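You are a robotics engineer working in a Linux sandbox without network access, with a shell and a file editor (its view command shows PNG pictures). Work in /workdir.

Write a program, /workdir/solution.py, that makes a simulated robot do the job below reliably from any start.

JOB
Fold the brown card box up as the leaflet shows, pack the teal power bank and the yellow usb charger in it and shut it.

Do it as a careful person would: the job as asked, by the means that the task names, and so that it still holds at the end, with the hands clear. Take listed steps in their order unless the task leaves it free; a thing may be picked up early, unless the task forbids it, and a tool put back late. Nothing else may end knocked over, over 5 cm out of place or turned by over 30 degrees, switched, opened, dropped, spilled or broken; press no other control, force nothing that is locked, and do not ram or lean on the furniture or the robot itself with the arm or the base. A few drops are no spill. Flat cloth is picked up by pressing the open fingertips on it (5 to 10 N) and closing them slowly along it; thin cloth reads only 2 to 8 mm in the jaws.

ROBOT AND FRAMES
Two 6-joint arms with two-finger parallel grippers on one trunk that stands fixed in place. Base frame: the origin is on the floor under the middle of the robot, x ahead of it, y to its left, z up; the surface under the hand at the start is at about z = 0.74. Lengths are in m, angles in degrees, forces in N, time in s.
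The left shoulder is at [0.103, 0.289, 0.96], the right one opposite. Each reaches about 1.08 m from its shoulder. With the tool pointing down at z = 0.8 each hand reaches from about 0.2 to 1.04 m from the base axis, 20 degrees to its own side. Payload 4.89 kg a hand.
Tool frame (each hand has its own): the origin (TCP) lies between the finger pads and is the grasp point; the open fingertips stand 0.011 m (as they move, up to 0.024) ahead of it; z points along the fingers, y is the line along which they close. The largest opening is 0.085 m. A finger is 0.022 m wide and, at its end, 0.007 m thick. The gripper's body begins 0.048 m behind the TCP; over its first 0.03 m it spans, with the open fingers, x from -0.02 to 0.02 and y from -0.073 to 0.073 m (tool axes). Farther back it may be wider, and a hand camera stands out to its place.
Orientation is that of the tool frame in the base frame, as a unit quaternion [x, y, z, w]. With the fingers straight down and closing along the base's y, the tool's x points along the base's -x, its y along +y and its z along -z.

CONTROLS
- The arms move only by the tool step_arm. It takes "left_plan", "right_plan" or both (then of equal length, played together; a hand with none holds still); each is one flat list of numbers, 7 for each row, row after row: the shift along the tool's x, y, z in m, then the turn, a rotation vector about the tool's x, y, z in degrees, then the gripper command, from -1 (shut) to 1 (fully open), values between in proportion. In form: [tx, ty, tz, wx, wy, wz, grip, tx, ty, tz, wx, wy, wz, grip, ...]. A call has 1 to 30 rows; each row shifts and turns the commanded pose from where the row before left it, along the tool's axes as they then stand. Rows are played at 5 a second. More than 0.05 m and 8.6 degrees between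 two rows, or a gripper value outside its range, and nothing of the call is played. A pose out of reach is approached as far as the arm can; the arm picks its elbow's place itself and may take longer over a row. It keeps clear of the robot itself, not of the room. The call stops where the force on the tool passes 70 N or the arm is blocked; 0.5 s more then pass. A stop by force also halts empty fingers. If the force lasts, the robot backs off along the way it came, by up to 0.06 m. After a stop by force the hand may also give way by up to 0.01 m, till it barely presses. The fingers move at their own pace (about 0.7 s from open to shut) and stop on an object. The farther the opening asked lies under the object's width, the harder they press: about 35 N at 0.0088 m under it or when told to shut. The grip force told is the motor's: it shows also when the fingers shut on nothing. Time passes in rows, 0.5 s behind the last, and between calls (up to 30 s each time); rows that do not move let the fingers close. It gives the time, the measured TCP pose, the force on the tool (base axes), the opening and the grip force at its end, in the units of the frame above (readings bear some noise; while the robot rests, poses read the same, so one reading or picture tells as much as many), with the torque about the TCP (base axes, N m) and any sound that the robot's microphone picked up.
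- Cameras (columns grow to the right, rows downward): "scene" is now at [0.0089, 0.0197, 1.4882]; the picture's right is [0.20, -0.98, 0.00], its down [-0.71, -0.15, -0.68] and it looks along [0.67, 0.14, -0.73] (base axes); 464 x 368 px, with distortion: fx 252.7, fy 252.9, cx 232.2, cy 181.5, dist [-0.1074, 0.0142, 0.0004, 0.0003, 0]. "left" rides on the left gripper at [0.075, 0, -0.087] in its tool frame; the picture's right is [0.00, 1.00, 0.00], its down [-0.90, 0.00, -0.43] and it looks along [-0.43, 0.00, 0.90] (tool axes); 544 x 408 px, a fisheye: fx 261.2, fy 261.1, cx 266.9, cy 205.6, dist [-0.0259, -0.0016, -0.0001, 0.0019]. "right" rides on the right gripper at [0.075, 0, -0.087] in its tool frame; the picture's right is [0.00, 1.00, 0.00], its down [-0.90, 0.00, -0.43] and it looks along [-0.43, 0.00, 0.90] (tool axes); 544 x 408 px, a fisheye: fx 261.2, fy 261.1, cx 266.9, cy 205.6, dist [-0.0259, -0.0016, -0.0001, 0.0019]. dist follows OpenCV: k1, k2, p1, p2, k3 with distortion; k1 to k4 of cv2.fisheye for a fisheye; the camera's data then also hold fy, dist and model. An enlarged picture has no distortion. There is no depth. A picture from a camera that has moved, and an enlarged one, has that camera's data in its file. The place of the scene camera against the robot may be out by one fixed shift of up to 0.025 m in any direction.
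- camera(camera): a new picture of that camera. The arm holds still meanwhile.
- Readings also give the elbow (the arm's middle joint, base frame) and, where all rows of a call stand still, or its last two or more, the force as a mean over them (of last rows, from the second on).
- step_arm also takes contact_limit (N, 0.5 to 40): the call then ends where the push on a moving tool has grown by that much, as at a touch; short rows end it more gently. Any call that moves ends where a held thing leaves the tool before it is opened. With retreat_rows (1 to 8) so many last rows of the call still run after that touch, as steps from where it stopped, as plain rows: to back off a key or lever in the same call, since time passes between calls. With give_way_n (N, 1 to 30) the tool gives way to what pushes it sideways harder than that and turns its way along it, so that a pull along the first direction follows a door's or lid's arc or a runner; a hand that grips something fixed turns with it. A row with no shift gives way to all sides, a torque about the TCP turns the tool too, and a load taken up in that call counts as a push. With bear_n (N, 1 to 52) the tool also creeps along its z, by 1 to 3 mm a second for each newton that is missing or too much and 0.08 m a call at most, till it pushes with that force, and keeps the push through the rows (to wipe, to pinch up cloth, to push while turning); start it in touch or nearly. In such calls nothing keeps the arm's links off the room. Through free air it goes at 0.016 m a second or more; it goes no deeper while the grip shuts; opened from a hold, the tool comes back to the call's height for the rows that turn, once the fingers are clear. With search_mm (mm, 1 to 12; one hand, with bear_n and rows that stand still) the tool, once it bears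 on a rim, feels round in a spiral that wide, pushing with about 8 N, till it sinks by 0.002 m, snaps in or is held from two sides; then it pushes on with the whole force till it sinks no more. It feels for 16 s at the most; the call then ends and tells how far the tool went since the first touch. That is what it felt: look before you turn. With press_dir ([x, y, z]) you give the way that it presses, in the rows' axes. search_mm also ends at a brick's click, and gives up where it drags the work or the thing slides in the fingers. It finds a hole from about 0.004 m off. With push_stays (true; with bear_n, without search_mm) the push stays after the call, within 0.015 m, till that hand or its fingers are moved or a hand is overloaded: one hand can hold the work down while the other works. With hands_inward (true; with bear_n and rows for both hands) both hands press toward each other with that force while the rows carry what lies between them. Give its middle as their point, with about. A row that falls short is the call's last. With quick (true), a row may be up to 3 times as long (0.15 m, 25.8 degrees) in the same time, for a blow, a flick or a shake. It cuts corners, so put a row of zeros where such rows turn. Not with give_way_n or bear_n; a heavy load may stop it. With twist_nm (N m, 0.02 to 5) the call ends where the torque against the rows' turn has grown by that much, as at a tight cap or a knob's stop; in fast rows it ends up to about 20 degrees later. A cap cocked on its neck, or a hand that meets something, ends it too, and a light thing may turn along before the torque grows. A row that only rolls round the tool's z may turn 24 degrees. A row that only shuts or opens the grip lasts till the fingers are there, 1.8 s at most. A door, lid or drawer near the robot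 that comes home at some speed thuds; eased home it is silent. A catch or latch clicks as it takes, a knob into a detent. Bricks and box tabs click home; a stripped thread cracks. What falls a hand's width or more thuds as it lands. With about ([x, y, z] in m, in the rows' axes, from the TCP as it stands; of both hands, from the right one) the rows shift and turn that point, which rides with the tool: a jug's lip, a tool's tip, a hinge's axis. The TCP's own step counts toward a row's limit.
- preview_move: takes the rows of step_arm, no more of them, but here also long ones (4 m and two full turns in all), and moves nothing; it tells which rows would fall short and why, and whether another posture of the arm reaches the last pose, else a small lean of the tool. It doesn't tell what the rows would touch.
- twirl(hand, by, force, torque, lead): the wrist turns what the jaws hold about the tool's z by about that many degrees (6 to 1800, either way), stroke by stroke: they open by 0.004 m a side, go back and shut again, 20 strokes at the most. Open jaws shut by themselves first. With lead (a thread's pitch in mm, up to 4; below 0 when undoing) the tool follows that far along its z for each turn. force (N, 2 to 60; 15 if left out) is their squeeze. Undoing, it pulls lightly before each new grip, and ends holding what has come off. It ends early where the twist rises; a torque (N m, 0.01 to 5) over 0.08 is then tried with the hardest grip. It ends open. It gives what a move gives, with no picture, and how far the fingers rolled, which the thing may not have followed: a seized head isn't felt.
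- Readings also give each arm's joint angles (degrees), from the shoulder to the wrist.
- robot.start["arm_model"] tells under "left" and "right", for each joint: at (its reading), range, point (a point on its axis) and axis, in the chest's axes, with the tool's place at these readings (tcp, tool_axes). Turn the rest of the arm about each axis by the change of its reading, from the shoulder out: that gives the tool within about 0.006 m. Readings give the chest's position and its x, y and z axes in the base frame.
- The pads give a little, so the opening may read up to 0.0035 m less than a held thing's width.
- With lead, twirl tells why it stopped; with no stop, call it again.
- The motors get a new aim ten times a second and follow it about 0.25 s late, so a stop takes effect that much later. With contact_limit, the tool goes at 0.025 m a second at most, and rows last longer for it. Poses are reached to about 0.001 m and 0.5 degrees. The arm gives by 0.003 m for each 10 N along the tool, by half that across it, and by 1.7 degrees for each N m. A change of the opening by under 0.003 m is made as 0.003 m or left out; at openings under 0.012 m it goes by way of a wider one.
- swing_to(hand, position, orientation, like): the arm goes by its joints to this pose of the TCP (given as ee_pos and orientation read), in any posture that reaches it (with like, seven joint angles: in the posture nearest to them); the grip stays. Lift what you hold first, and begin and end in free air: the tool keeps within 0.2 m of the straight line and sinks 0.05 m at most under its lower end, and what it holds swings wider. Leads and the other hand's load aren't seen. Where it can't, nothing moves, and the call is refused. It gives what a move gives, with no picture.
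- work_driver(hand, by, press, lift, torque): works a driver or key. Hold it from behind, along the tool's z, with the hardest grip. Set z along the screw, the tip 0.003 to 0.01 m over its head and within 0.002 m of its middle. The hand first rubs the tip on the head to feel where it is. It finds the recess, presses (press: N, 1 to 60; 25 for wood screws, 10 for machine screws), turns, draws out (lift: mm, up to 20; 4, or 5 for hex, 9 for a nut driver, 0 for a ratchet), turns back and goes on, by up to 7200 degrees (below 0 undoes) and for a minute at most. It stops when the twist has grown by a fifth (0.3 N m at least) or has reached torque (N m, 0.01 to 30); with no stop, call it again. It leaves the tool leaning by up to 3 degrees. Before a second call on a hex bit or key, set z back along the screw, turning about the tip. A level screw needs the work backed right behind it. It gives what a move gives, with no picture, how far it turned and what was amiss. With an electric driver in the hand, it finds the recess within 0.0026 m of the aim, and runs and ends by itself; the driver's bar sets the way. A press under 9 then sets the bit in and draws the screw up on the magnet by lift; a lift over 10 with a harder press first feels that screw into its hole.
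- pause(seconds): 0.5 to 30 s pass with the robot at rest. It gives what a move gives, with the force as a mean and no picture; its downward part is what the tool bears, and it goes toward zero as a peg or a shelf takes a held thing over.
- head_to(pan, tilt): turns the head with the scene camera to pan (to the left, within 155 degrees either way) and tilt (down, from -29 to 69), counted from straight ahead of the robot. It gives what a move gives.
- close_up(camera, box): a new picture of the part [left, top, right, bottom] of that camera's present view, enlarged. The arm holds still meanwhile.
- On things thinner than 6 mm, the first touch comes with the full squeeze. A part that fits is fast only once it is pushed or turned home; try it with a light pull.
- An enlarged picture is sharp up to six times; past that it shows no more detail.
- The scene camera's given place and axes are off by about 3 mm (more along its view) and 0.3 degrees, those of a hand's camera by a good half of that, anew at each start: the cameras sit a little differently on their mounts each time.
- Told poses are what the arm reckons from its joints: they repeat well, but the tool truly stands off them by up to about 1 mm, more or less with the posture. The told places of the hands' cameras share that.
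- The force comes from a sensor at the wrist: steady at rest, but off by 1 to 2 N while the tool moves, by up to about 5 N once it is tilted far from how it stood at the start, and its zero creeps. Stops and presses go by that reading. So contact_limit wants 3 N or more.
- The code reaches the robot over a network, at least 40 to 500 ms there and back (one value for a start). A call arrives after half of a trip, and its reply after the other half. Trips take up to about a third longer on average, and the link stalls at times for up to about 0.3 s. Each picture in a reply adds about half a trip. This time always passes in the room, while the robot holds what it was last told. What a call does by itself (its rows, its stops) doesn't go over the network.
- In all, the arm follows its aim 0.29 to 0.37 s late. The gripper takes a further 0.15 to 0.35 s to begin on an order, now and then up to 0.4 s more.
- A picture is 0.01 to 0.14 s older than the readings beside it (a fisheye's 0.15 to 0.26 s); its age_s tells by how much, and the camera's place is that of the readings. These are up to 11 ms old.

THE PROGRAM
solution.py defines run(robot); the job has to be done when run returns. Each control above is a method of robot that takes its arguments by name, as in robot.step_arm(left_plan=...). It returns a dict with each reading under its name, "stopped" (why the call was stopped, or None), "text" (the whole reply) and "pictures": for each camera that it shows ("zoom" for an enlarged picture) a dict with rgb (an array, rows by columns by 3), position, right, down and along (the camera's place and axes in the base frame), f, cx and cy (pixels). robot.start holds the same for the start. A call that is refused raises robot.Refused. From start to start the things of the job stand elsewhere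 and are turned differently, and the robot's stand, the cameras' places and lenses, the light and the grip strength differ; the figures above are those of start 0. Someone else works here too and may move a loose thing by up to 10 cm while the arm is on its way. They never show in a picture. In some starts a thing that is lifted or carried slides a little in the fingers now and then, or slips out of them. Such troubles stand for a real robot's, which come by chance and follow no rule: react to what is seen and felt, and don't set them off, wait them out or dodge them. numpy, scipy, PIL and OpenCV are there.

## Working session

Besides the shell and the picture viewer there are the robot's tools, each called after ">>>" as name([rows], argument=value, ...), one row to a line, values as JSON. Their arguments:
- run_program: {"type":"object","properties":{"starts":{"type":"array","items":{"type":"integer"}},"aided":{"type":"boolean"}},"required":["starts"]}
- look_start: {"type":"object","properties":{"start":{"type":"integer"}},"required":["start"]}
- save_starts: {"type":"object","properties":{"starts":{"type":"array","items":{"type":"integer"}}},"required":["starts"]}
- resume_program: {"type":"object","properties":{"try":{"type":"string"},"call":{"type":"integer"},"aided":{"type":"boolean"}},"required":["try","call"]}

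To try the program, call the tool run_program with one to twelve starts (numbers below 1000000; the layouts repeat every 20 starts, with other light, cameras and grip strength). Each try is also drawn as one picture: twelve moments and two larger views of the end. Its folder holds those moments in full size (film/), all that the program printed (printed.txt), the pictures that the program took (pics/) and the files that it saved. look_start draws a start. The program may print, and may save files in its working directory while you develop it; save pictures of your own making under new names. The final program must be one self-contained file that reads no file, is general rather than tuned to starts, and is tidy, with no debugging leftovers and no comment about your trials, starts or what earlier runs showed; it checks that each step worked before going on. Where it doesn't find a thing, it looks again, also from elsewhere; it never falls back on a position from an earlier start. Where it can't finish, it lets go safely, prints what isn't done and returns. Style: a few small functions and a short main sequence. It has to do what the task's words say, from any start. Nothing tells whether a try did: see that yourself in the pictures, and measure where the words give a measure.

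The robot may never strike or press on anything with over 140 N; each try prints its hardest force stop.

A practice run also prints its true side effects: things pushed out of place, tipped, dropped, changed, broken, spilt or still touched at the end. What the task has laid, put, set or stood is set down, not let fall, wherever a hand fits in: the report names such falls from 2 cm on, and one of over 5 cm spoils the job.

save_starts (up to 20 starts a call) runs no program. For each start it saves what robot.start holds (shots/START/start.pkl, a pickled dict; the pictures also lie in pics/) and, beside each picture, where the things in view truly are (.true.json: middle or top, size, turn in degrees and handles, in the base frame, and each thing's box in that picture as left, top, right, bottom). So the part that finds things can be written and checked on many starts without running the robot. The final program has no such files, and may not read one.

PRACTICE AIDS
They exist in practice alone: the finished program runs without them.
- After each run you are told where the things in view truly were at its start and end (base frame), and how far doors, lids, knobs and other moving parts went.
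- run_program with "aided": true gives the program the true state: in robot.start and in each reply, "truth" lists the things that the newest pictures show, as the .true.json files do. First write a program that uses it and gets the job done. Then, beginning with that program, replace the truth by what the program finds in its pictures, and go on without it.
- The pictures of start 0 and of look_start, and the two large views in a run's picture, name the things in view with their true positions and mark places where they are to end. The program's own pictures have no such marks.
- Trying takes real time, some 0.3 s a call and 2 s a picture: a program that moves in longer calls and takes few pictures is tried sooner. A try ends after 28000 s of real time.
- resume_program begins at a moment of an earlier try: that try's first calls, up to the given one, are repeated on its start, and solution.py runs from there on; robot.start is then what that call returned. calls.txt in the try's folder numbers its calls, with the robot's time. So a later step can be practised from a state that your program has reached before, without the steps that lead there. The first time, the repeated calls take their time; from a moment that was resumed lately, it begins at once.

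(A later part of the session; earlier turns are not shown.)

```bash
cd /workdir && grep -av "force on the tool changed\|in hand\|\] set True\| t=.* pack" runs/049_start28/log.txt | sed 's/ box=\[[^]]*\]//g' | cut -c1-170
```

```text
   [322] bw=45 fw=89 iw=93 lbe=97 lf=70 llw=92 ls=89 rlw=94 rs=90 wt=86
   [328] rbe=94
   [334] picked charger 32.800000000000004
True u=55 v=-7 z=14 yaw=89 tilt=0
   [356] picked power bank 44.0
   [357] stopped in row 12 (left hand): the held thing left the tool; the commanded pose is now the measured one
DROP -68 0 u=-194 v=-18 z=11 yaw=-1 tilt=0
   [376] picked power bank 44.0
   [383] lfe=90
RESULT True u=-24 v=1 z=14 yaw=0 tilt=0 | charger u=55 v=-7 z=14 yaw=89 tilt=0
   [399] picked power bank 44.0
DROP -75 0 u=-61 v=1 z=38 yaw=0 tilt=32
   drew [461.8  49.4 354.8] [426.8  51.1 354.8]
   [439] picked power bank 57.1
RESULT True u=-21 v=2 z=14 yaw=0 tilt=0 | charger u=55 v=-7 z=14 yaw=90 tilt=0
   [462] picked power bank 44.0
DROP -60 0 u=-51 v=-1 z=35 yaw=0 tilt=28
   [480] stopped in row 19 (left hand): the held thing left the tool; the commanded pose is now the measured one
   drew [466.3  53.3 356.9] [431.4  52.5 356.9]
   [494] picked power bank 44.0
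RESULT True u=-21 v=2 z=14 yaw=0 tilt=0 | charger u=60 v=-7 z=14 yaw=87 tilt=0
   [517] picked power bank 44.0
DROP -85 0 u=-60 v=2 z=38 yaw=0 tilt=31
   [538] picked power bank 54.0
RESULT True u=-19 v=2 z=14 yaw=0 tilt=0 | charger u=60 v=-7 z=14 yaw=87 tilt=0
   [561] picked power bank 44.0
DROP -70 1 u=-53 v=6 z=36 yaw=0 tilt=28
   drew [470.4  45.9 356.8] [435.6  49.6 356.8]
   [589] picked power bank 44.0
RESULT True u=-22 v=1 z=14 yaw=0 tilt=0 | charger u=60 v=-7 z=14 yaw=86 tilt=0
   [612] picked power bank 44.0
DROP -52 0 u=-48 v=2 z=35 yaw=1 tilt=27
   [636] picked power bank 45.1
   [638] stopped in row 5 (left hand): the held thing left the tool; the commanded pose is now the measured one
Setback in pack: it slipped out of the fingers.
   drew [ 475.5   50.8 -181.1] [ 440.5   50.4 -181.1]
   [668] picked power bank 44.0
RESULT True u=-23 v=3 z=14 yaw=0 tilt=0 | charger u=61 v=-7 z=14 yaw=87 tilt=0
   drew [336.8  47.9  86.8] [315.8  48.3  86.8]
SHOVED u=77 v=-7 z=14 yaw=87 tilt=0
   [700] picked power bank 44.0
   drew [319.8  52.8 267.1] [338.9  51.1 267.1]
True u=-22 v=4 z=14 yaw=0 tilt=0 | charger u=59 v=-5 z=14 yaw=87 tilt=0
[719] t=1303 shut | [396.  53. 179.] 
   [746] bw=87 iw=91 l=92 lbe=89 lf=87 rbe=89 wt=88
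   [753] measured ('lid', 90.0) 
shut True 
```

```bash
cd /workdir && ./mk final && cp solution.py old/final_v2.py && md5sum solution.py && wc -l solution.py && grep -n "truth\|open(\|json\|pickle" solution.py | grep -v opening; python3 -m pyflakes solution.py 2>/dev/null; awk 'length>120' solution.py | wc -l; diff old/final_v1.py solution.py | grep -c '^[<>]'
```

```text
30276de5114fc476fb552a1abc191ee6  solution.py
1274 solution.py
0
89
```

>>> run_program(starts=[2001,2005,2008,2010,2015,2016,2017,2019,2002,2009,2012,2004])

```text
start 2001: the program ran to its end; ended at 964 s after 422 calls; force stops 0; side effects: none; picture: runs/050_start2001/film.png
truly, at the start (base frame, m): brown card box middle [0.688, -0.002, 0.741], turned 29.0 degrees; teal power bank middle [0.597, 0.351, 0.751], turned 120.0 degrees; brown card box inside top [0.688, -0.001, 0.743], turned 29.0 degrees; yellow usb charger middle [0.695, -0.321, 0.751], turned -83.0 degrees; brown card box left front ear middle [0.628, -0.138, 0.741], turned to -0.0 degrees (shut 90.0, open 0.0); brown card box lid flap middle [0.569, 0.212, 0.741], turned to 0.0 degrees (shut 90.0, open 0.0); brown card box lid middle [0.606, 0.145, 0.741], turned to -0.0 degrees (shut 90.0, open 0.0); brown card box right lid wing middle [0.7, 0.2, 0.741], turned to 0.0 degrees (shut 90.0, open 0.0); brown card box left side middle [0.584, -0.06, 0.741], turned to 0.0 degrees (shut 90.0, open 0.0); brown card box left lid wing middle [0.51, 0.094, 0.741], turned to 0.0 degrees (shut 90.0, open 0.0); brown card box back wall middle [0.646, 0.074, 0.741], turned to -0.0 degrees (shut 90.0, open 0.0); brown card box inner wall middle [0.756, -0.123, 0.741], turned to 0.0 degrees (shut 90.0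, open 0.0); brown card box wall top middle [0.743, -0.101, 0.741], turned to -0.0 degrees (shut 90.0, open 0.0); brown card box right back ear middle [0.75, 0.131, 0.741], turned to 0.0 degrees (shut 90.0, open 0.0); brown card box front wall middle [0.731, -0.078, 0.741], turned to -0.0 degrees (shut 90.0, open 0.0); brown card box left back ear middle [0.543, 0.015, 0.741], turned to 0.0 degrees (shut 90.0, open 0.0)
truly, at the end (base frame, m): brown card box middle [0.541, -0.056, 0.741], turned 0.0 degrees; teal power bank middle [0.566, -0.054, 0.754], turned -179.0 degrees; brown card box inside top [0.541, -0.054, 0.743], turned 0.0 degrees; yellow usb charger middle [0.488, -0.047, 0.754], turned -89.0 degrees; brown card box wall top middle [0.542, -0.117, 0.787], turned to 88.4 degrees (shut 90.0, open 0.0); brown card box front wall middle [0.542, -0.12, 0.764], turned to 89.3 degrees (shut 90.0, open 0.0); brown card box inner wall middle [0.542, -0.113, 0.765], turned to 90.7 degrees (shut 90.0, open 0.0); brown card box lid flap middle [0.542, -0.108, 0.77], turned to 87.4 degrees (shut 90.0, open 0.0); brown card box left side middle [0.445, -0.056, 0.764], turned to 89.9 degrees (shut 90.0, open 0.0); brown card box left lid wing middle [0.45, -0.052, 0.771], turned to 93.5 degrees (shut 90.0, open 0.0); brown card box lid middle [0.541, -0.048, 0.787], turned to 92.0 degrees (shut 90.0, open 0.0); brown card box right lid wing middle [0.633, -0.051, 0.771], turned to 92.4 degrees (shut 90.0, open 0.0); brown card box right side middle [0.638, -0.055, 0.764], turned to 89.4 degrees (shut 90.0, open 0.0); brown card box left back ear middle [0.47, 0.005, 0.764], turned to 89.4 degrees (shut 90.0, open 0.0); brown card box back wall middle [0.541, 0.01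, 0.764], turned to 87.1 degrees (shut 90.0, open 0.0)
truly, parts that move: brown card box left front ear turns from 90 (shut) to 0 (open) degrees: -0 at the start, -0 to 146.9 on the way, 89.6 at the end; brown card box lid flap turns from 90 (shut) to 0 (open) degrees: 0 at the start, 0 to 113.9 on the way, 87.4 at the end; brown card box lid turns from 90 (shut) to 0 (open) degrees: -0 at the start, -0 to 92 on the way, 92 at the end; brown card box right lid wing turns from 90 (shut) to 0 (open) degrees: 0 at the start, 0 to 155.6 on the way, 92.4 at the end; brown card box left side turns from 90 (shut) to 0 (open) degrees: 0 at the start, 0 to 132.7 on the way, 89.9 at the end; brown card box left lid wing turns from 90 (shut) to 0 (open) degrees: 0 at the start, 0 to 157.5 on the way, 93.5 at the end; brown card box back wall turns from 90 (shut) to 0 (open) degrees: -0 at the start, -0.2 to 90.8 on the way, 87.1 at the end; brown card box inner wall turns from 90 (shut) to 0 (open) degrees: 0 at the start, 0 to 108 on the way, 90.7 at the end
The box is folded, packed and shut.

start 2005: the program ran to its end; ended at 1202 s after 441 calls; force stops 0; side effects: none; picture: runs/050_start2005/film.png
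truly, at the start (base frame, m): brown card box middle [0.738, -0.066, 0.741], turned 168.0 degrees; teal power bank middle [0.741, 0.231, 0.751], turned -123.0 degrees; brown card box inside top [0.737, -0.067, 0.743], turned 168.0 degrees; yellow usb charger middle [0.648, -0.419, 0.751], turned -143.0 degrees; brown card box lid flap middle [0.686, -0.305, 0.741], turned to 0.0 degrees (shut 90.0, open 0.0); brown card box right lid wing middle [0.595, -0.21, 0.741], turned to 0.0 degrees (shut 90.0, open 0.0); brown card box lid middle [0.702, -0.23, 0.741], turned to -0.0 degrees (shut 90.0, open 0.0); brown card box left lid wing middle [0.808, -0.256, 0.741], turned to 0.0 degrees (shut 90.0, open 0.0); brown card box back wall middle [0.719, -0.151, 0.741], turned to -0.0 degrees (shut 90.0, open 0.0); brown card box right back ear middle [0.603, -0.125, 0.741], turned to 0.0 degrees (shut 90.0, open 0.0); brown card box right front ear middle [0.641, 0.047, 0.741], turned to -0.0 degrees (shut 90.0, open 0.0); brown card box inner wall middle [0.767, 0.069, 0.741], turned to 0.0 degrees (shut 90.0, open 0.0); brown card box wall top middle [0.762, 0.044, 0.741], turned to -0.0 degrees (shut 90.0, open 0.0); brown card box front wall middle [0.756, 0.019, 0.741], turned to -0.0 degrees (shut 90.0, open 0.0); brown card box left back ear middle [0.836, -0.175, 0.741], turned to 0.0 degrees (shut 90.0, open 0.0); brown card box right side middle [0.621, -0.04, 0.741], turned to 0.0 degrees (shut 90.0, open 0.0)
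truly, at the end (base frame, m): brown card box middle [0.591, 0.056, 0.741], turned -180.0 degrees; teal power bank middle [0.619, 0.057, 0.754], turned -180.0 degrees; brown card box inside top [0.591, 0.055, 0.743], turned -180.0 degrees; yellow usb charger middle [0.535, 0.062, 0.754], turned -90.0 degrees; brown card box wall top middle [0.591, 0.117, 0.787], turned to 87.7 degrees (shut 90.0, open 0.0); brown card box front wall middle [0.591, 0.121, 0.764], turned to 89.3 degrees (shut 90.0, open 0.0); brown card box inner wall middle [0.591, 0.113, 0.765], turned to 91.4 degrees (shut 90.0, open 0.0); brown card box lid flap middle [0.591, 0.109, 0.77], turned to 87.4 degrees (shut 90.0, open 0.0); brown card box right side middle [0.495, 0.056, 0.764], turned to 89.8 degrees (shut 90.0, open 0.0); brown card box right lid wing middle [0.5, 0.052, 0.771], turned to 91.8 degrees (shut 90.0, open 0.0); brown card box lid middle [0.591, 0.049, 0.787], turned to 92.0 degrees (shut 90.0, open 0.0); brown card box right back ear middle [0.521, -0.005, 0.764], turned to 89.4 degrees (shut 90.0, open 0.0)
truly, parts that move: brown card box lid flap turns from 90 (shut) to 0 (open) degrees: 0 at the start, 0 to 116.6 on the way, 87.4 at the end; brown card box right lid wing turns from 90 (shut) to 0 (open) degrees: 0 at the start, 0 to 154.5 on the way, 91.8 at the end; brown card box lid turns from 90 (shut) to 0 (open) degrees: -0 at the start, -0 to 92 on the way, 92 at the end; brown card box left lid wing turns from 90 (shut) to 0 (open) degrees: 0 at the start, 0 to 153.4 on the way, 91.2 at the end; brown card box back wall turns from 90 (shut) to 0 (open) degrees: -0 at the start, -0.2 to 90.8 on the way, 87.1 at the end; brown card box right back ear turns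 from 90 (shut) to 0 (open) degrees: 0 at the start, 0 to 161.4 on the way, 89.4 at the end; brown card box right front ear turns from 90 (shut) to 0 (open) degrees: -0 at the start, -0 to 143.5 on the way, 89.6 at the end; brown card box inner wall turns from 90 (shut) to 0 (open) degrees: 0 at the start, 0 to 107.9 on the way, 91.4 at the end
Setback in pack: it slipped out of the fingers.
The box is folded, packed and shut.

start 2008: the program ran to its end; ended at 1076 s after 401 calls; force stops 0; side effects: none; picture: runs/050_start2008/film.png
truly, at the start (base frame, m): brown card box middle [0.512, 0.03, 0.741], turned 146.0 degrees; teal power bank middle [0.478, 0.313, 0.751], turned -130.0 degrees; brown card box inside top [0.511, 0.028, 0.743], turned 146.0 degrees; yellow usb charger middle [0.595, -0.276, 0.751], turned -169.0 degrees; leaflet middle [0.85, -0.102, 0.873], turned -86.0 degrees; brown card box left back ear middle [0.562, -0.108, 0.741], turned to 0.0 degrees (shut 90.0, open 0.0); brown card box inner wall middle [0.589, 0.144, 0.741], turned to 0.0 degrees (shut 90.0, open 0.0); brown card box left lid wing middle [0.506, -0.173, 0.741], turned to 0.0 degrees (shut 90.0, open 0.0); brown card box left side middle [0.61, -0.037, 0.741], turned to 0.0 degrees (shut 90.0, open 0.0); brown card box wall top middle [0.574, 0.123, 0.741], turned to -0.0 degrees (shut 90.0, open 0.0); brown card box right front ear middle [0.463, 0.17, 0.741], turned to -0.0 degrees (shut 90.0, open 0.0); brown card box front wall middle [0.56, 0.102, 0.741], turned to -0.0 degrees (shut 90.0, open 0.0); brown card box left front ear middle [0.66, 0.037, 0.741], turned to -0.0 degrees (shut 90.0, open 0.0); brown card box back wall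 middle [0.463, -0.042, 0.741], turned to -0.0 degrees (shut 90.0, open 0.0); brown card box lid middle [0.418, -0.11, 0.741], turned to -0.0 degrees (shut 90.0, open 0.0); brown card box lid flap middle [0.375, -0.174, 0.741], turned to 0.0 degrees (shut 90.0, open 0.0)
truly, at the end (base frame, m): brown card box middle [0.391, 0.058, 0.741], turned 179.0 degrees; teal power bank middle [0.417, 0.058, 0.754], turned 179.0 degrees; brown card box inside top [0.391, 0.056, 0.743], turned 179.0 degrees; yellow usb charger middle [0.34, 0.068, 0.754], turned -91.0 degrees; brown card box wall top middle [0.392, 0.119, 0.787], turned to 85.4 degrees (shut 90.0, open 0.0); brown card box front wall middle [0.392, 0.122, 0.764], turned to 89.4 degrees (shut 90.0, open 0.0); brown card box lid flap middle [0.392, 0.11, 0.773], turned to 88.5 degrees (shut 90.0, open 0.0); brown card box inner wall middle [0.392, 0.115, 0.765], turned to 93.6 degrees (shut 90.0, open 0.0); brown card box lid middle [0.391, 0.05, 0.789], turned to 90.6 degrees (shut 90.0, open 0.0); brown card box left lid wing middle [0.482, 0.052, 0.772], turned to 91.8 degrees (shut 90.0, open 0.0); brown card box left side middle [0.488, 0.056, 0.764], turned to 89.3 degrees (shut 90.0, open 0.0); brown card box right lid wing middle [0.301, 0.056, 0.772], turned to 96.0 degrees (shut 90.0, open 0.0); brown card box right side middle [0.295, 0.06, 0.764], turned to 90.3 degrees (shut 90.0, open 0.0); brown card box left back ear middle [0.461, -0.005, 0.764], turned to 89.5 degrees (shut 90.0, open 0.0); brown card box back wall middle [0.389, -0.008, 0.764], turned to 87.0 degrees (shut 90.0, open 0.0)
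truly, parts that move: brown card box left back ear turns from 90 (shut) to 0 (open) degrees: 0 at the start, 0 to 162 on the way, 89.5 at the end; brown card box inner wall turns from 90 (shut) to 0 (open) degrees: 0 at the start, 0 to 109.8 on the way, 93.6 at the end; brown card box left lid wing turns from 90 (shut) to 0 (open) degrees: 0 at the start, 0 to 154 on the way, 91.8 at the end; brown card box left side turns from 90 (shut) to 0 (open) degrees: 0 at the start, 0 to 131.8 on the way, 89.3 at the end; brown card box wall top turns from 90 (shut) to 0 (open) degrees: -0 at the start, -0 to 97.9 on the way, 85.4 at the end; brown card box right front ear turns from 90 (shut) to 0 (open) degrees: -0 at the start, -0 to 139.4 on the way, 89.6 at the end; brown card box front wall turns from 90 (shut) to 0 (open) degrees: -0 at the start, -0 to 91.2 on the way, 89.4 at the end; brown card box left front ear turns from 90 (shut) to 0 (open) degrees: -0 at the start, -0 to 142.9 on the way, 89.6 at the end
The box is folded, packed and shut.

start 2010: the program ran to its end; ended at 932 s after 391 calls; force stops 0; side effects: none; picture: runs/050_start2010/film.png
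truly, at the start (base frame, m): brown card box middle [0.556, 0.031, 0.741], turned -175.0 degrees; teal power bank middle [0.53, 0.348, 0.751], turned -126.0 degrees; brown card box inside top [0.556, 0.029, 0.743], turned -175.0 degrees; yellow usb charger middle [0.786, -0.233, 0.751], turned -98.0 degrees; brown card box inner wall middle [0.543, 0.168, 0.741], turned to 0.0 degrees (shut 90.0, open 0.0); brown card box wall top middle [0.546, 0.143, 0.741], turned to -0.0 degrees (shut 90.0, open 0.0); brown card box front wall middle [0.548, 0.117, 0.741], turned to -0.0 degrees (shut 90.0, open 0.0); brown card box right front ear middle [0.429, 0.109, 0.741], turned to -0.0 degrees (shut 90.0, open 0.0); brown card box lid flap middle [0.578, -0.214, 0.741], turned to 0.0 degrees (shut 90.0, open 0.0); brown card box lid middle [0.571, -0.137, 0.741], turned to -0.0 degrees (shut 90.0, open 0.0); brown card box right lid wing middle [0.463, -0.15, 0.741], turned to 0.0 degrees (shut 90.0, open 0.0); brown card box left front ear middle [0.666, 0.13, 0.741], turned to -0.0 degrees (shut 90.0, open 0.0); brown card box back wall middle [0.564, -0.056, 0.741], turned to -0.0 degrees (shut 90.0, open 0.0); brown card box right back ear middle [0.445, -0.066, 0.741], turned to 0.0 degrees (shut 90.0, open 0.0); brown card box right side middle [0.437, 0.02, 0.741], turned to 0.0 degrees (shut 90.0, open 0.0); brown card box left lid wing middle [0.679, -0.13, 0.741], turned to 0.0 degrees (shut 90.0, open 0.0)
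truly, at the end (base frame, m): brown card box middle [0.541, 0.055, 0.741], turned 179.0 degrees; teal power bank middle [0.564, 0.054, 0.754], turned 179.0 degrees; brown card box inside top [0.541, 0.053, 0.743], turned 179.0 degrees; yellow usb charger middle [0.487, 0.062, 0.754], turned -92.0 degrees; brown card box wall top middle [0.542, 0.116, 0.787], turned to 83.8 degrees (shut 90.0, open 0.0); brown card box front wall middle [0.542, 0.12, 0.764], turned to 89.4 degrees (shut 90.0, open 0.0); brown card box inner wall middle [0.542, 0.112, 0.765], turned to 95.2 degrees (shut 90.0, open 0.0); brown card box lid flap middle [0.542, 0.108, 0.77], turned to 87.5 degrees (shut 90.0, open 0.0); brown card box right side middle [0.444, 0.057, 0.764], turned to 89.9 degrees (shut 90.0, open 0.0); brown card box right lid wing middle [0.449, 0.053, 0.771], turned to 90.1 degrees (shut 90.0, open 0.0); brown card box lid middle [0.541, 0.048, 0.788], turned to 91.8 degrees (shut 90.0, open 0.0); brown card box left lid wing middle [0.633, 0.049, 0.771], turned to 89.7 degrees (shut 90.0, open 0.0); brown card box left side middle [0.638, 0.054, 0.764], turned to 89.4 degrees (shut 90.0, open 0.0); brown card box right back ear middle [0.469, -0.005, 0.764], turned to 89.4 degrees (shut 90.0, open 0.0); brown card box back wall middle [0.54, -0.01, 0.764], turned to 87.1 degrees (shut 90.0, open 0.0)
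truly, parts that move: brown card box inner wall turns from 90 (shut) to 0 (open) degrees: 0 at the start, 0 to 112.5 on the way, 95.2 at the end; brown card box wall top turns from 90 (shut) to 0 (open) degrees: -0 at the start, -0 to 89.5 on the way, 83.8 at the end; brown card box front wall turns from 90 (shut) to 0 (open) degrees: -0 at the start, -0 to 91.2 on the way, 89.4 at the end; brown card box right front ear turns from 90 (shut) to 0 (open) degrees: -0 at the start, -0 to 138.8 on the way, 89.6 at the end; brown card box lid flap turns from 90 (shut) to 0 (open) degrees: 0 at the start, 0 to 116.3 on the way, 87.5 at the end; brown card box lid turns from 90 (shut) to 0 (open) degrees: -0 at the start, -0 to 91.8 on the way, 91.8 at the end; brown card box right lid wing turns from 90 (shut) to 0 (open) degrees: 0 at the start, 0 to 151.7 on the way, 90.1 at the end; brown card box left front ear turns from 90 (shut) to 0 (open) degrees: -0 at the start, -0 to 148.8 on the way, 89.6 at the end
The box is folded, packed and shut.

start 2015: the program ran to its end; ended at 963 s after 412 calls; force stops 0; side effects: none; picture: runs/050_start2015/film.png
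truly, at the start (base frame, m): brown card box middle [0.511, -0.044, 0.741], turned -154.0 degrees; teal power bank middle [0.552, 0.273, 0.751], turned -31.0 degrees; brown card box inside top [0.511, -0.046, 0.743], turned -154.0 degrees; yellow usb charger middle [0.385, -0.285, 0.751], turned 128.0 degrees; leaflet middle [0.814, -0.097, 0.873], turned -93.0 degrees; brown card box lid flap middle [0.617, -0.266, 0.741], turned to 0.0 degrees (shut 90.0, open 0.0); brown card box left lid wing middle [0.683, -0.152, 0.741], turned to 0.0 degrees (shut 90.0, open 0.0); brown card box left front ear middle [0.579, 0.088, 0.741], turned to -0.0 degrees (shut 90.0, open 0.0); brown card box lid middle [0.583, -0.196, 0.741], turned to 0.0 degrees (shut 90.0, open 0.0); brown card box inner wall middle [0.451, 0.08, 0.741], turned to 0.0 degrees (shut 90.0, open 0.0); brown card box wall top middle [0.462, 0.057, 0.741], turned to 0.0 degrees (shut 90.0, open 0.0); brown card box left back ear middle [0.655, -0.071, 0.741], turned to 0.0 degrees (shut 90.0, open 0.0); brown card box front wall middle [0.473, 0.034, 0.741], turned to -0.0 degrees (shut 90.0, open 0.0); brown card box back wall middle [0.548, -0.123, 0.741], turned to 0.0 degrees (shut 90.0, open 0.0); brown card box left side middle [0.618, 0.007, 0.741], turned to 0.0 degrees (shut 90.0, open 0.0); brown card box right lid wing middle [0.487, -0.245, 0.741], turned to 0.0 degrees (shut 90.0, open 0.0)
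truly, at the end (base frame, m): brown card box middle [0.44, 0.058, 0.741], turned 179.0 degrees; teal power bank middle [0.464, 0.056, 0.754], turned -2.0 degrees; brown card box inside top [0.44, 0.056, 0.743], turned 179.0 degrees; yellow usb charger middle [0.391, 0.068, 0.754], turned -92.0 degrees; brown card box wall top middle [0.441, 0.119, 0.787], turned to 88.6 degrees (shut 90.0, open 0.0); brown card box front wall middle [0.441, 0.122, 0.764], turned to 89.3 degrees (shut 90.0, open 0.0); brown card box inner wall middle [0.441, 0.115, 0.765], turned to 90.5 degrees (shut 90.0, open 0.0); brown card box lid flap middle [0.441, 0.11, 0.769], turned to 87.2 degrees (shut 90.0, open 0.0); brown card box lid middle [0.44, 0.05, 0.787], turned to 92.3 degrees (shut 90.0, open 0.0); brown card box left lid wing middle [0.531, 0.052, 0.77], turned to 93.4 degrees (shut 90.0, open 0.0); brown card box left side middle [0.537, 0.056, 0.764], turned to 89.3 degrees (shut 90.0, open 0.0); brown card box right lid wing middle [0.349, 0.055, 0.77], turned to 92.9 degrees (shut 90.0, open 0.0); brown card box right side middle [0.344, 0.059, 0.764], turned to 90.1 degrees (shut 90.0, open 0.0); brown card box back wall middle [0.439, -0.008, 0.764], turned to 87.2 degrees (shut 90.0, open 0.0); brown card box left back ear middle [0.51, -0.005, 0.764], turned to 89.3 degrees (shut 90.0, open 0.0)
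truly, parts that move: brown card box lid flap turns from 90 (shut) to 0 (open) degrees: 0 at the start, 0 to 122.1 on the way, 87.2 at the end; brown card box left lid wing turns from 90 (shut) to 0 (open) degrees: 0 at the start, 0 to 157.1 on the way, 93.4 at the end; brown card box left front ear turns from 90 (shut) to 0 (open) degrees: -0 at the start, -0 to 139.5 on the way, 89.6 at the end; brown card box lid turns from 90 (shut) to 0 (open) degrees: 0 at the start, 0 to 92.3 on the way, 92.3 at the end; brown card box inner wall turns from 90 (shut) to 0 (open) degrees: 0 at the start, 0 to 110 on the way, 90.5 at the end; brown card box wall top turns from 90 (shut) to 0 (open) degrees: 0 at the start, -0.1 to 97.5 on the way, 88.6 at the end; brown card box left back ear turns from 90 (shut) to 0 (open) degrees: 0 at the start, 0 to 162.4 on the way, 89.3 at the end; brown card box front wall turns from 90 (shut) to 0 (open) degrees: -0 at the start, -0 to 91.3 on the way, 89.3 at the end
The box is folded, packed and shut.

start 2016: the program ran to its end; ended at 1148 s after 436 calls; force stops 0; side effects: none; picture: runs/050_start2016/film.png
truly, at the start (base frame, m): brown card box middle [0.578, -0.03, 0.741], turned -150.0 degrees; teal power bank middle [0.582, 0.349, 0.751], turned -92.0 degrees; brown card box inside top [0.578, -0.031, 0.743], turned -150.0 degrees; yellow usb charger middle [0.698, -0.34, 0.751], turned 137.0 degrees; brown card box right lid wing middle [0.569, -0.232, 0.741], turned to 0.0 degrees (shut 90.0, open 0.0); brown card box right back ear middle [0.517, -0.164, 0.741], turned to 0.0 degrees (shut 90.0, open 0.0); brown card box lid flap middle [0.7, -0.243, 0.741], turned to 0.0 degrees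 (shut 90.0, open 0.0); brown card box lid middle [0.661, -0.176, 0.741], turned to -0.0 degrees (shut 90.0, open 0.0); brown card box back wall middle [0.621, -0.105, 0.741], turned to -0.0 degrees (shut 90.0, open 0.0); brown card box left front ear middle [0.636, 0.107, 0.741], turned to -0.0 degrees (shut 90.0, open 0.0); brown card box right side middle [0.474, -0.089, 0.741], turned to 0.0 degrees (shut 90.0, open 0.0); brown card box inner wall middle [0.509, 0.09, 0.741], turned to 0.0 degrees (shut 90.0, open 0.0); brown card box wall top middle [0.522, 0.068, 0.741], turned to -0.0 degrees (shut 90.0, open 0.0); brown card box front wall middle [0.534, 0.045, 0.741], turned to -0.0 degrees (shut 90.0, open 0.0); brown card box left lid wing middle [0.757, -0.124, 0.741], turned to 0.0 degrees (shut 90.0, open 0.0); brown card box left side middle [0.681, 0.03, 0.741], turned to 0.0 degrees (shut 90.0, open 0.0)
truly, at the end (base frame, m): brown card box middle [0.484, 0.055, 0.741], turned -180.0 degrees; teal power bank middle [0.51, 0.057, 0.754], turned -1.0 degrees; brown card box inside top [0.484, 0.054, 0.743], turned -180.0 degrees; yellow usb charger middle [0.433, 0.065, 0.754], turned -91.0 degrees; brown card box wall top middle [0.483, 0.117, 0.787], turned to 85.1 degrees (shut 90.0, open 0.0); brown card box front wall middle [0.483, 0.12, 0.764], turned to 89.4 degrees (shut 90.0, open 0.0); brown card box right front ear middle [0.416, 0.116, 0.764], turned to 89.6 degrees (shut 90.0, open 0.0); brown card box inner wall middle [0.483, 0.113, 0.765], turned to 94.0 degrees (shut 90.0, open 0.0); brown card box lid flap middle [0.483, 0.108, 0.77], turned to 87.5 degrees (shut 90.0, open 0.0); brown card box lid middle [0.484, 0.048, 0.787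], turned to 91.9 degrees (shut 90.0, open 0.0); brown card box right lid wing middle [0.392, 0.051, 0.771], turned to 92.3 degrees (shut 90.0, open 0.0); brown card box right side middle [0.387, 0.055, 0.764], turned to 90.1 degrees (shut 90.0, open 0.0); brown card box left lid wing middle [0.575, 0.052, 0.771], turned to 92.5 degrees (shut 90.0, open 0.0); brown card box left side middle [0.58, 0.056, 0.764], turned to 89.4 degrees (shut 90.0, open 0.0); brown card box back wall middle [0.484, -0.01, 0.764], turned to 87.1 degrees (shut 90.0, open 0.0); brown card box right back ear middle [0.413, -0.006, 0.764], turned to 89.4 degrees (shut 90.0, open 0.0)
truly, parts that move: brown card box right lid wing turns from 90 (shut) to 0 (open) degrees: 0 at the start, 0 to 155 on the way, 92.3 at the end; brown card box right back ear turns from 90 (shut) to 0 (open) degrees: 0 at the start, 0 to 158.1 on the way, 89.4 at the end; brown card box lid flap turns from 90 (shut) to 0 (open) degrees: 0 at the start, 0 to 122.8 on the way, 87.5 at the end; brown card box lid turns from 90 (shut) to 0 (open) degrees: -0 at the start, -0 to 91.9 on the way, 91.9 at the end; brown card box back wall turns from 90 (shut) to 0 (open) degrees: -0 at the start, -0.1 to 90.8 on the way, 87.1 at the end; brown card box left front ear turns from 90 (shut) to 0 (open) degrees: -0 at the start, -0 to 149.5 on the way, 89.6 at the end; brown card box right side turns from 90 (shut) to 0 (open) degrees: 0 at the start, 0 to 132.3 on the way, 90.1 at the end; brown card box inner wall turns from 90 (shut) to 0 (open) degrees: 0 at the start, 0 to 109.4 on the way, 94 at the end
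Setback in pack: it slipped out of the fingers.
Setback in pack: it slipped out of the fingers.
The box is folded, packed and shut.

start 2017: the program ran to its end; ended at 1120 s after 418 calls; force stops 0; side effects: none; picture: runs/050_start2017/film.png
truly, at the start (base frame, m): brown card box middle [0.48, 0.123, 0.741], turned -5.0 degrees; teal power bank middle [0.411, 0.444, 0.751], turned -37.0 degrees; brown card box inside top [0.48, 0.125, 0.743], turned -5.0 degrees; yellow usb charger middle [0.556, -0.165, 0.751], turned 50.0 degrees; brown card box inner wall middle [0.467, -0.014, 0.741], turned to 0.0 degrees (shut 90.0, open 0.0); brown card box right front ear middle [0.59, 0.024, 0.741], turned to -0.0 degrees (shut 90.0, open 0.0); brown card box wall top middle [0.469, 0.011, 0.741], turned to -0.0 degrees (shut 90.0, open 0.0); brown card box lid flap middle [0.502, 0.368, 0.741], turned to 0.0 degrees (shut 90.0, open 0.0); brown card box front wall middle [0.472, 0.037, 0.741], turned to -0.0 degrees (shut 90.0, open 0.0); brown card box lid middle [0.495, 0.291, 0.741], turned to -0.0 degrees (shut 90.0, open 0.0); brown card box right side middle [0.598, 0.113, 0.741], turned to 0.0 degrees (shut 90.0, open 0.0); brown card box right lid wing middle [0.603, 0.284, 0.741], turned to 0.0 degrees (shut 90.0, open 0.0); brown card box left front ear middle [0.353, 0.045, 0.741], turned to -0.0 degrees (shut 90.0, open 0.0); brown card box left lid wing middle [0.387, 0.304, 0.741], turned to 0.0 degrees (shut 90.0, open 0.0); leaflet middle [0.856, 0.083, 0.873], turned -78.0 degrees; brown card box back wall middle [0.487, 0.21, 0.741], turned to -0.0 degrees (shut 90.0, open 0.0)
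truly, at the end (base frame, m): brown card box middle [0.44, -0.055, 0.741], turned 1.0 degrees; teal power bank middle [0.461, -0.053, 0.754], turned 1.0 degrees; brown card box inside top [0.44, -0.054, 0.743], turned 1.0 degrees; yellow usb charger middle [0.385, -0.063, 0.754], turned 91.0 degrees; brown card box wall top middle [0.441, -0.116, 0.787], turned to 85.5 degrees (shut 90.0, open 0.0); brown card box front wall middle [0.441, -0.12, 0.764], turned to 89.3 degrees (shut 90.0, open 0.0); brown card box inner wall middle [0.441, -0.112, 0.765], turned to 93.5 degrees (shut 90.0, open 0.0); brown card box lid flap middle [0.441, -0.108, 0.769], turned to 87.0 degrees (shut 90.0, open 0.0); brown card box lid middle [0.44, -0.048, 0.787], turned to 92.4 degrees (shut 90.0, open 0.0); brown card box right side middle [0.537, -0.054, 0.764], turned to 89.1 degrees (shut 90.0, open 0.0); brown card box right lid wing middle [0.532, -0.05, 0.77], turned to 89.6 degrees (shut 90.0, open 0.0); brown card box left side middle [0.343, -0.056, 0.764], turned to 90.1 degrees (shut 90.0, open 0.0); brown card box left lid wing middle [0.348, -0.052, 0.77], turned to 90.2 degrees (shut 90.0, open 0.0); brown card box back wall middle [0.439, 0.01, 0.764], turned to 87.1 degrees (shut 90.0, open 0.0); brown card box right back ear middle [0.511, 0.007, 0.764], turned to 89.4 degrees (shut 90.0, open 0.0); brown card box left back ear middle [0.368, 0.005, 0.764], turned to 89.4 degrees (shut 90.0, open 0.0)
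truly, parts that move: brown card box inner wall turns from 90 (shut) to 0 (open) degrees: 0 at the start, 0 to 110.1 on the way, 93.5 at the end; brown card box right front ear turns from 90 (shut) to 0 (open) degrees: -0 at the start, -0 to 143.2 on the way, 89.6 at the end; brown card box wall top turns from 90 (shut) to 0 (open) degrees: -0 at the start, -0.1 to 97.4 on the way, 85.5 at the end; brown card box lid flap turns from 90 (shut) to 0 (open) degrees: 0 at the start, 0 to 111.7 on the way, 87 at the end; brown card box front wall turns from 90 (shut) to 0 (open) degrees: -0 at the start, -0 to 90.7 on the way, 89.3 at the end; brown card box lid turns from 90 (shut) to 0 (open) degrees: -0 at the start, -0 to 92.4 on the way, 92.4 at the end; brown card box right side turns from 90 (shut) to 0 (open) degrees: 0 at the start, 0 to 130.1 on the way, 89.1 at the end; brown card box right lid wing turns from 90 (shut) to 0 (open) degrees: 0 at the start, 0 to 151.7 on the way, 89.6 at the end
The box is folded, packed and shut.

start 2019: the program ran to its end; ended at 1086 s after 427 calls; force stops 0; side effects: none; picture: runs/050_start2019/film.png
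truly, at the start (base frame, m): brown card box middle [0.622, -0.024, 0.741], turned 150.0 degrees; teal power bank middle [0.64, 0.211, 0.751], turned 138.0 degrees; brown card box inside top [0.622, -0.025, 0.743], turned 150.0 degrees; yellow usb charger middle [0.516, -0.361, 0.751], turned -138.0 degrees; brown card box left lid wing middle [0.63, -0.226, 0.741], turned to 0.0 degrees (shut 90.0, open 0.0); brown card box lid flap middle [0.499, -0.236, 0.741], turned to 0.0 degrees (shut 90.0, open 0.0); brown card box lid middle [0.538, -0.169, 0.741], turned to -0.0 degrees (shut 90.0, open 0.0); brown card box left back ear middle [0.682, -0.158, 0.741], turned to 0.0 degrees (shut 90.0, open 0.0); brown card box back wall middle [0.579, -0.099, 0.741], turned to -0.0 degrees (shut 90.0, open 0.0); brown card box right front ear middle [0.565, 0.113, 0.741], turned to -0.0 degrees (shut 90.0, open 0.0); brown card box left side middle [0.725, -0.084, 0.741], turned to 0.0 degrees (shut 90.0, open 0.0); brown card box right lid wing middle [0.442, -0.117, 0.741], turned to 0.0 degrees (shut 90.0, open 0.0); brown card box right side middle [0.519, 0.036, 0.741], turned to 0.0 degrees (shut 90.0, open 0.0); brown card box wall top middle [0.679, 0.073, 0.741], turned to -0.0 degrees (shut 90.0, open 0.0); brown card box inner wall middle [0.692, 0.095, 0.741], turned to 0.0 degrees (shut 90.0, open 0.0); brown card box front wall middle [0.666, 0.051, 0.741], turned to -0.0 degrees (shut 90.0, open 0.0)
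truly, at the end (base frame, m): brown card box middle [0.491, 0.056, 0.741], turned 179.0 degrees; teal power bank middle [0.518, 0.054, 0.754], turned 179.0 degrees; brown card box inside top [0.491, 0.055, 0.743], turned 179.0 degrees; yellow usb charger middle [0.438, 0.063, 0.754], turned -90.0 degrees; brown card box wall top middle [0.491, 0.117, 0.787], turned to 88.0 degrees (shut 90.0, open 0.0); brown card box front wall middle [0.491, 0.121, 0.764], turned to 89.3 degrees (shut 90.0, open 0.0); brown card box right front ear middle [0.423, 0.118, 0.764], turned to 89.6 degrees (shut 90.0, open 0.0); brown card box inner wall middle [0.491, 0.114, 0.765], turned to 91.0 degrees (shut 90.0, open 0.0); brown card box lid flap middle [0.491, 0.109, 0.77], turned to 87.3 degrees (shut 90.0, open 0.0); brown card box lid middle [0.491, 0.049, 0.787], turned to 92.1 degrees (shut 90.0, open 0.0); brown card box right side middle [0.394, 0.057, 0.764], turned to 89.9 degrees (shut 90.0, open 0.0); brown card box right lid wing middle [0.399, 0.053, 0.771], turned to 92.9 degrees (shut 90.0, open 0.0); brown card box left lid wing middle [0.582, 0.051, 0.771], turned to 91.7 degrees (shut 90.0, open 0.0); brown card box left side middle [0.587, 0.056, 0.764], turned to 89.1 degrees (shut 90.0, open 0.0); brown card box back wall middle [0.49, -0.009, 0.764], turned to 87.1 degrees (shut 90.0, open 0.0); brown card box right back ear middle [0.419, -0.004, 0.764], turned to 89.4 degrees (shut 90.0, open 0.0)
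truly, parts that move: brown card box left lid wing turns from 90 (shut) to 0 (open) degrees: 0 at the start, 0 to 154.6 on the way, 91.7 at the end; brown card box lid flap turns from 90 (shut) to 0 (open) degrees: 0 at the start, 0 to 118.7 on the way, 87.3 at the end; brown card box lid turns from 90 (shut) to 0 (open) degrees: -0 at the start, -0 to 92.1 on the way, 92.1 at the end; brown card box left back ear turns from 90 (shut) to 0 (open) degrees: 0 at the start, 0 to 162.3 on the way, 89.3 at the end; brown card box back wall turns from 90 (shut) to 0 (open) degrees: -0 at the start, -0.1 to 90.8 on the way, 87.1 at the end; brown card box right front ear turns from 90 (shut) to 0 (open) degrees: -0 at the start, -0 to 145.8 on the way, 89.6 at the end; brown card box left side turns from 90 (shut) to 0 (open) degrees: 0 at the start, 0 to 133.4 on the way, 89.1 at the end; brown card box right lid wing turns from 90 (shut) to 0 (open) degrees: 0 at the start, 0 to 156.5 on the way, 92.9 at the end
The box is folded, packed and shut.

start 2002: the program ran to its end; ended at 962 s after 416 calls; force stops 0; side effects: none; picture: runs/050_start2002/film.png
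truly, at the start (base frame, m): brown card box middle [0.596, 0.05, 0.741], turned 176.0 degrees; teal power bank middle [0.582, 0.302, 0.751], turned -12.0 degrees; brown card box inside top [0.595, 0.048, 0.743], turned 176.0 degrees; yellow usb charger middle [0.497, -0.273, 0.751], turned 12.0 degrees; brown card box lid middle [0.584, -0.118, 0.741], turned to -0.0 degrees (shut 90.0, open 0.0); brown card box lid flap middle [0.579, -0.195, 0.741], turned to 0.0 degrees (shut 90.0, open 0.0); brown card box right lid wing middle [0.475, -0.113, 0.741], turned to 0.0 degrees (shut 90.0, open 0.0); brown card box back wall middle [0.59, -0.037, 0.741], turned to -0.0 degrees (shut 90.0, open 0.0); brown card box right back ear middle [0.471, -0.028, 0.741], turned to 0.0 degrees (shut 90.0, open 0.0); brown card box left lid wing middle [0.692, -0.128, 0.741], turned to 0.0 degrees (shut 90.0, open 0.0); brown card box inner wall middle [0.605, 0.188, 0.741], turned to 0.0 degrees (shut 90.0, open 0.0); brown card box wall top middle [0.603, 0.162, 0.741], turned to -0.0 degrees (shut 90.0, open 0.0); brown card box left back ear middle [0.708, -0.044, 0.741], turned to 0.0 degrees (shut 90.0, open 0.0); brown card box left front ear middle [0.72, 0.131, 0.741], turned to -0.0 degrees (shut 90.0, open 0.0); brown card box right side middle [0.477, 0.058, 0.741], turned to 0.0 degrees (shut 90.0, open 0.0); brown card box front wall middle [0.601, 0.137, 0.741], turned to -0.0 degrees (shut 90.0, open 0.0)
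truly, at the end (base frame, m): brown card box middle [0.543, 0.054, 0.741], turned 179.0 degrees; teal power bank middle [0.565, 0.051, 0.754], turned -1.0 degrees; brown card box inside top [0.543, 0.053, 0.743], turned 179.0 degrees; yellow usb charger middle [0.49, 0.041, 0.754], turned 88.0 degrees; brown card box wall top middle [0.545, 0.115, 0.787], turned to 89.1 degrees (shut 90.0, open 0.0); brown card box front wall middle [0.545, 0.119, 0.764], turned to 89.3 degrees (shut 90.0, open 0.0); brown card box inner wall middle [0.545, 0.111, 0.765], turned to 90.0 degrees (shut 90.0, open 0.0); brown card box lid flap middle [0.544, 0.107, 0.769], turned to 87.0 degrees (shut 90.0, open 0.0); brown card box right side middle [0.447, 0.056, 0.764], turned to 90.0 degrees (shut 90.0, open 0.0); brown card box right lid wing middle [0.452, 0.052, 0.77], turned to 92.3 degrees (shut 90.0, open 0.0); brown card box lid middle [0.543, 0.047, 0.787], turned to 92.4 degrees (shut 90.0, open 0.0); brown card box left lid wing middle [0.635, 0.048, 0.77], turned to 92.0 degrees (shut 90.0, open 0.0); brown card box left side middle [0.64, 0.052, 0.764], turned to 90.1 degrees (shut 90.0, open 0.0); brown card box right back ear middle [0.471, -0.005, 0.764], turned to 89.4 degrees (shut 90.0, open 0.0); brown card box back wall middle [0.542, -0.011, 0.764], turned to 87.1 degrees (shut 90.0, open 0.0)
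truly, parts that move: brown card box lid turns from 90 (shut) to 0 (open) degrees: -0 at the start, -0 to 92.4 on the way, 92.4 at the end; brown card box lid flap turns from 90 (shut) to 0 (open) degrees: 0 at the start, 0 to 117.9 on the way, 87 at the end; brown card box right lid wing turns from 90 (shut) to 0 (open) degrees: 0 at the start, 0 to 155.4 on the way, 92.3 at the end; brown card box back wall turns from 90 (shut) to 0 (open) degrees: -0 at the start, -0.2 to 90.8 on the way, 87.1 at the end; brown card box right back ear turns from 90 (shut) to 0 (open) degrees: 0 at the start, 0 to 158.8 on the way, 89.4 at the end; brown card box left lid wing turns from 90 (shut) to 0 (open) degrees: 0 at the start, 0 to 155.1 on the way, 92 at the end; brown card box inner wall turns from 90 (shut) to 0 (open) degrees: 0 at the start, 0 to 109.9 on the way, 90 at the end; brown card box wall top turns from 90 (shut) to 0 (open) degrees: -0 at the start, -0 to 98.4 on the way, 89.1 at the end
The box is folded, packed and shut.

start 2009: the program ran to its end; ended at 977 s after 416 calls; force stops 0; side effects: none; picture: runs/050_start2009/film.png
truly, at the start (base frame, m): brown card box middle [0.646, -0.103, 0.741], turned -142.0 degrees; teal power bank middle [0.548, 0.226, 0.751], turned -135.0 degrees; brown card box inside top [0.647, -0.104, 0.743], turned -142.0 degrees; yellow usb charger middle [0.545, -0.323, 0.751], turned -7.0 degrees; brown card box right lid wing middle [0.665, -0.305, 0.741], turned to 0.0 degrees (shut 90.0, open 0.0); brown card box right back ear middle [0.605, -0.244, 0.741], turned to 0.0 degrees (shut 90.0, open 0.0); brown card box left front ear middle [0.686, 0.041, 0.741], turned to -0.0 degrees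 (shut 90.0, open 0.0); brown card box inner wall middle [0.562, 0.006, 0.741], turned to 0.0 degrees (shut 90.0, open 0.0); brown card box wall top middle [0.577, -0.014, 0.741], turned to -0.0 degrees (shut 90.0, open 0.0); brown card box lid middle [0.749, -0.236, 0.741], turned to -0.0 degrees (shut 90.0, open 0.0); brown card box front wall middle [0.593, -0.034, 0.741], turned to -0.0 degrees (shut 90.0, open 0.0); brown card box back wall middle [0.699, -0.171, 0.741], turned to -0.0 degrees (shut 90.0, open 0.0); brown card box lid flap middle [0.796, -0.297, 0.741], turned to 0.0 degrees (shut 90.0, open 0.0); brown card box right side middle [0.552, -0.176, 0.741], turned to 0.0 degrees (shut 90.0, open 0.0); brown card box left side middle [0.741, -0.03, 0.741], turned to 0.0 degrees (shut 90.0, open 0.0); brown card box left lid wing middle [0.837, -0.172, 0.741], turned to 0.0 degrees (shut 90.0, open 0.0)
truly, at the end (base frame, m): brown card box middle [0.542, 0.056, 0.741], turned 180.0 degrees; teal power bank middle [0.568, 0.055, 0.754], turned 179.0 degrees; brown card box inside top [0.542, 0.054, 0.743], turned 180.0 degrees; yellow usb charger middle [0.485, 0.044, 0.754], turned 89.0 degrees; brown card box wall top middle [0.542, 0.117, 0.787], turned to 86.9 degrees (shut 90.0, open 0.0); brown card box front wall middle [0.542, 0.12, 0.764], turned to 89.3 degrees (shut 90.0, open 0.0); brown card box inner wall middle [0.542, 0.113, 0.765], turned to 92.1 degrees (shut 90.0, open 0.0); brown card box lid flap middle [0.542, 0.109, 0.769], turned to 87.0 degrees (shut 90.0, open 0.0); brown card box right side middle [0.445, 0.057, 0.764], turned to 89.8 degrees (shut 90.0, open 0.0); brown card box right lid wing middle [0.45, 0.052, 0.77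], turned to 90.7 degrees (shut 90.0, open 0.0); brown card box lid middle [0.542, 0.049, 0.787], turned to 92.5 degrees (shut 90.0, open 0.0); brown card box left lid wing middle [0.633, 0.051, 0.77], turned to 92.7 degrees (shut 90.0, open 0.0); brown card box left side middle [0.639, 0.055, 0.764], turned to 89.1 degrees (shut 90.0, open 0.0); brown card box right back ear middle [0.47, -0.005, 0.764], turned to 89.4 degrees (shut 90.0, open 0.0); brown card box back wall middle [0.541, -0.009, 0.764], turned to 87.2 degrees (shut 90.0, open 0.0)
truly, parts that move: brown card box right lid wing turns from 90 (shut) to 0 (open) degrees: 0 at the start, 0 to 152.6 on the way, 90.7 at the end; brown card box right back ear turns from 90 (shut) to 0 (open) degrees: 0 at the start, 0 to 161.6 on the way, 89.4 at the end; brown card box left front ear turns from 90 (shut) to 0 (open) degrees: -0 at the start, -0 to 142.3 on the way, 89.6 at the end; brown card box inner wall turns from 90 (shut) to 0 (open) degrees: 0 at the start, 0 to 109.9 on the way, 92.1 at the end; brown card box wall top turns from 90 (shut) to 0 (open) degrees: -0 at the start, -0 to 97.8 on the way, 86.9 at the end; brown card box lid turns from 90 (shut) to 0 (open) degrees: -0 at the start, -0 to 92.5 on the way, 92.5 at the end; brown card box front wall turns from 90 (shut) to 0 (open) degrees: -0 at the start, -0 to 91.3 on the way, 89.3 at the end; brown card box back wall turns from 90 (shut) to 0 (open) degrees: -0 at the start, -0.2 to 90.8 on the way, 87.2 at the end
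The box is folded, packed and shut.

start 2012: the program ran to its end; ended at 961 s after 397 calls; force stops 0; side effects: none; picture: runs/050_start2012/film.png
truly, at the start (base frame, m): brown card box middle [0.494, 0.055, 0.741], turned 171.0 degrees; teal power bank middle [0.638, 0.386, 0.751], turned 130.0 degrees; brown card box inside top [0.494, 0.054, 0.743], turned 171.0 degrees; yellow usb charger middle [0.661, -0.121, 0.751], turned -116.0 degrees; brown card box left lid wing middle [0.576, -0.13, 0.741], turned to 0.0 degrees (shut 90.0, open 0.0); brown card box left back ear middle [0.599, -0.048, 0.741], turned to 0.0 degrees (shut 90.0, open 0.0); brown card box lid middle [0.469, -0.111, 0.741], turned to -0.0 degrees (shut 90.0, open 0.0); brown card box left side middle [0.612, 0.038, 0.741], turned to 0.0 degrees (shut 90.0, open 0.0); brown card box back wall middle [0.481, -0.031, 0.741], turned to -0.0 degrees (shut 90.0, open 0.0); brown card box lid flap middle [0.458, -0.187, 0.741], turned to 0.0 degrees (shut 90.0, open 0.0); brown card box inner wall middle [0.515, 0.192, 0.741], turned to 0.0 degrees (shut 90.0, open 0.0); brown card box left front ear middle [0.625, 0.126, 0.741], turned to -0.0 degrees (shut 90.0, open 0.0); leaflet middle [0.856, 0.113, 0.873], turned -102.0 degrees; brown card box wall top middle [0.511, 0.167, 0.741], turned to -0.0 degrees (shut 90.0, open 0.0); brown card box right lid wing middle [0.361, -0.098, 0.741], turned to 0.0 degrees (shut 90.0, open 0.0); brown card box right back ear middle [0.364, -0.012, 0.741], turned to 0.0 degrees (shut 90.0, open 0.0)
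truly, at the end (base frame, m): brown card box middle [0.44, 0.058, 0.741], turned 180.0 degrees; teal power bank middle [0.468, 0.054, 0.754], turned 180.0 degrees; brown card box inside top [0.44, 0.056, 0.743], turned 180.0 degrees; yellow usb charger middle [0.385, 0.063, 0.754], turned -90.0 degrees; brown card box wall top middle [0.44, 0.119, 0.787], turned to 86.2 degrees (shut 90.0, open 0.0); brown card box front wall middle [0.44, 0.122, 0.764], turned to 89.3 degrees (shut 90.0, open 0.0); brown card box inner wall middle [0.44, 0.115, 0.765], turned to 92.9 degrees (shut 90.0, open 0.0); brown card box lid flap middle [0.44, 0.11, 0.77], turned to 87.2 degrees (shut 90.0, open 0.0); brown card box lid middle [0.44, 0.05, 0.787], turned to 92.2 degrees (shut 90.0, open 0.0); brown card box left lid wing middle [0.531, 0.053, 0.771], turned to 92.5 degrees (shut 90.0, open 0.0); brown card box left side middle [0.536, 0.057, 0.764], turned to 90.2 degrees (shut 90.0, open 0.0); brown card box right lid wing middle [0.348, 0.054, 0.77], turned to 92.1 degrees (shut 90.0, open 0.0); brown card box right side middle [0.343, 0.058, 0.764], turned to 89.9 degrees (shut 90.0, open 0.0); brown card box back wall middle [0.439, -0.008, 0.764], turned to 87.1 degrees (shut 90.0, open 0.0); brown card box left back ear middle [0.51, -0.004, 0.764], turned to 89.4 degrees (shut 90.0, open 0.0)
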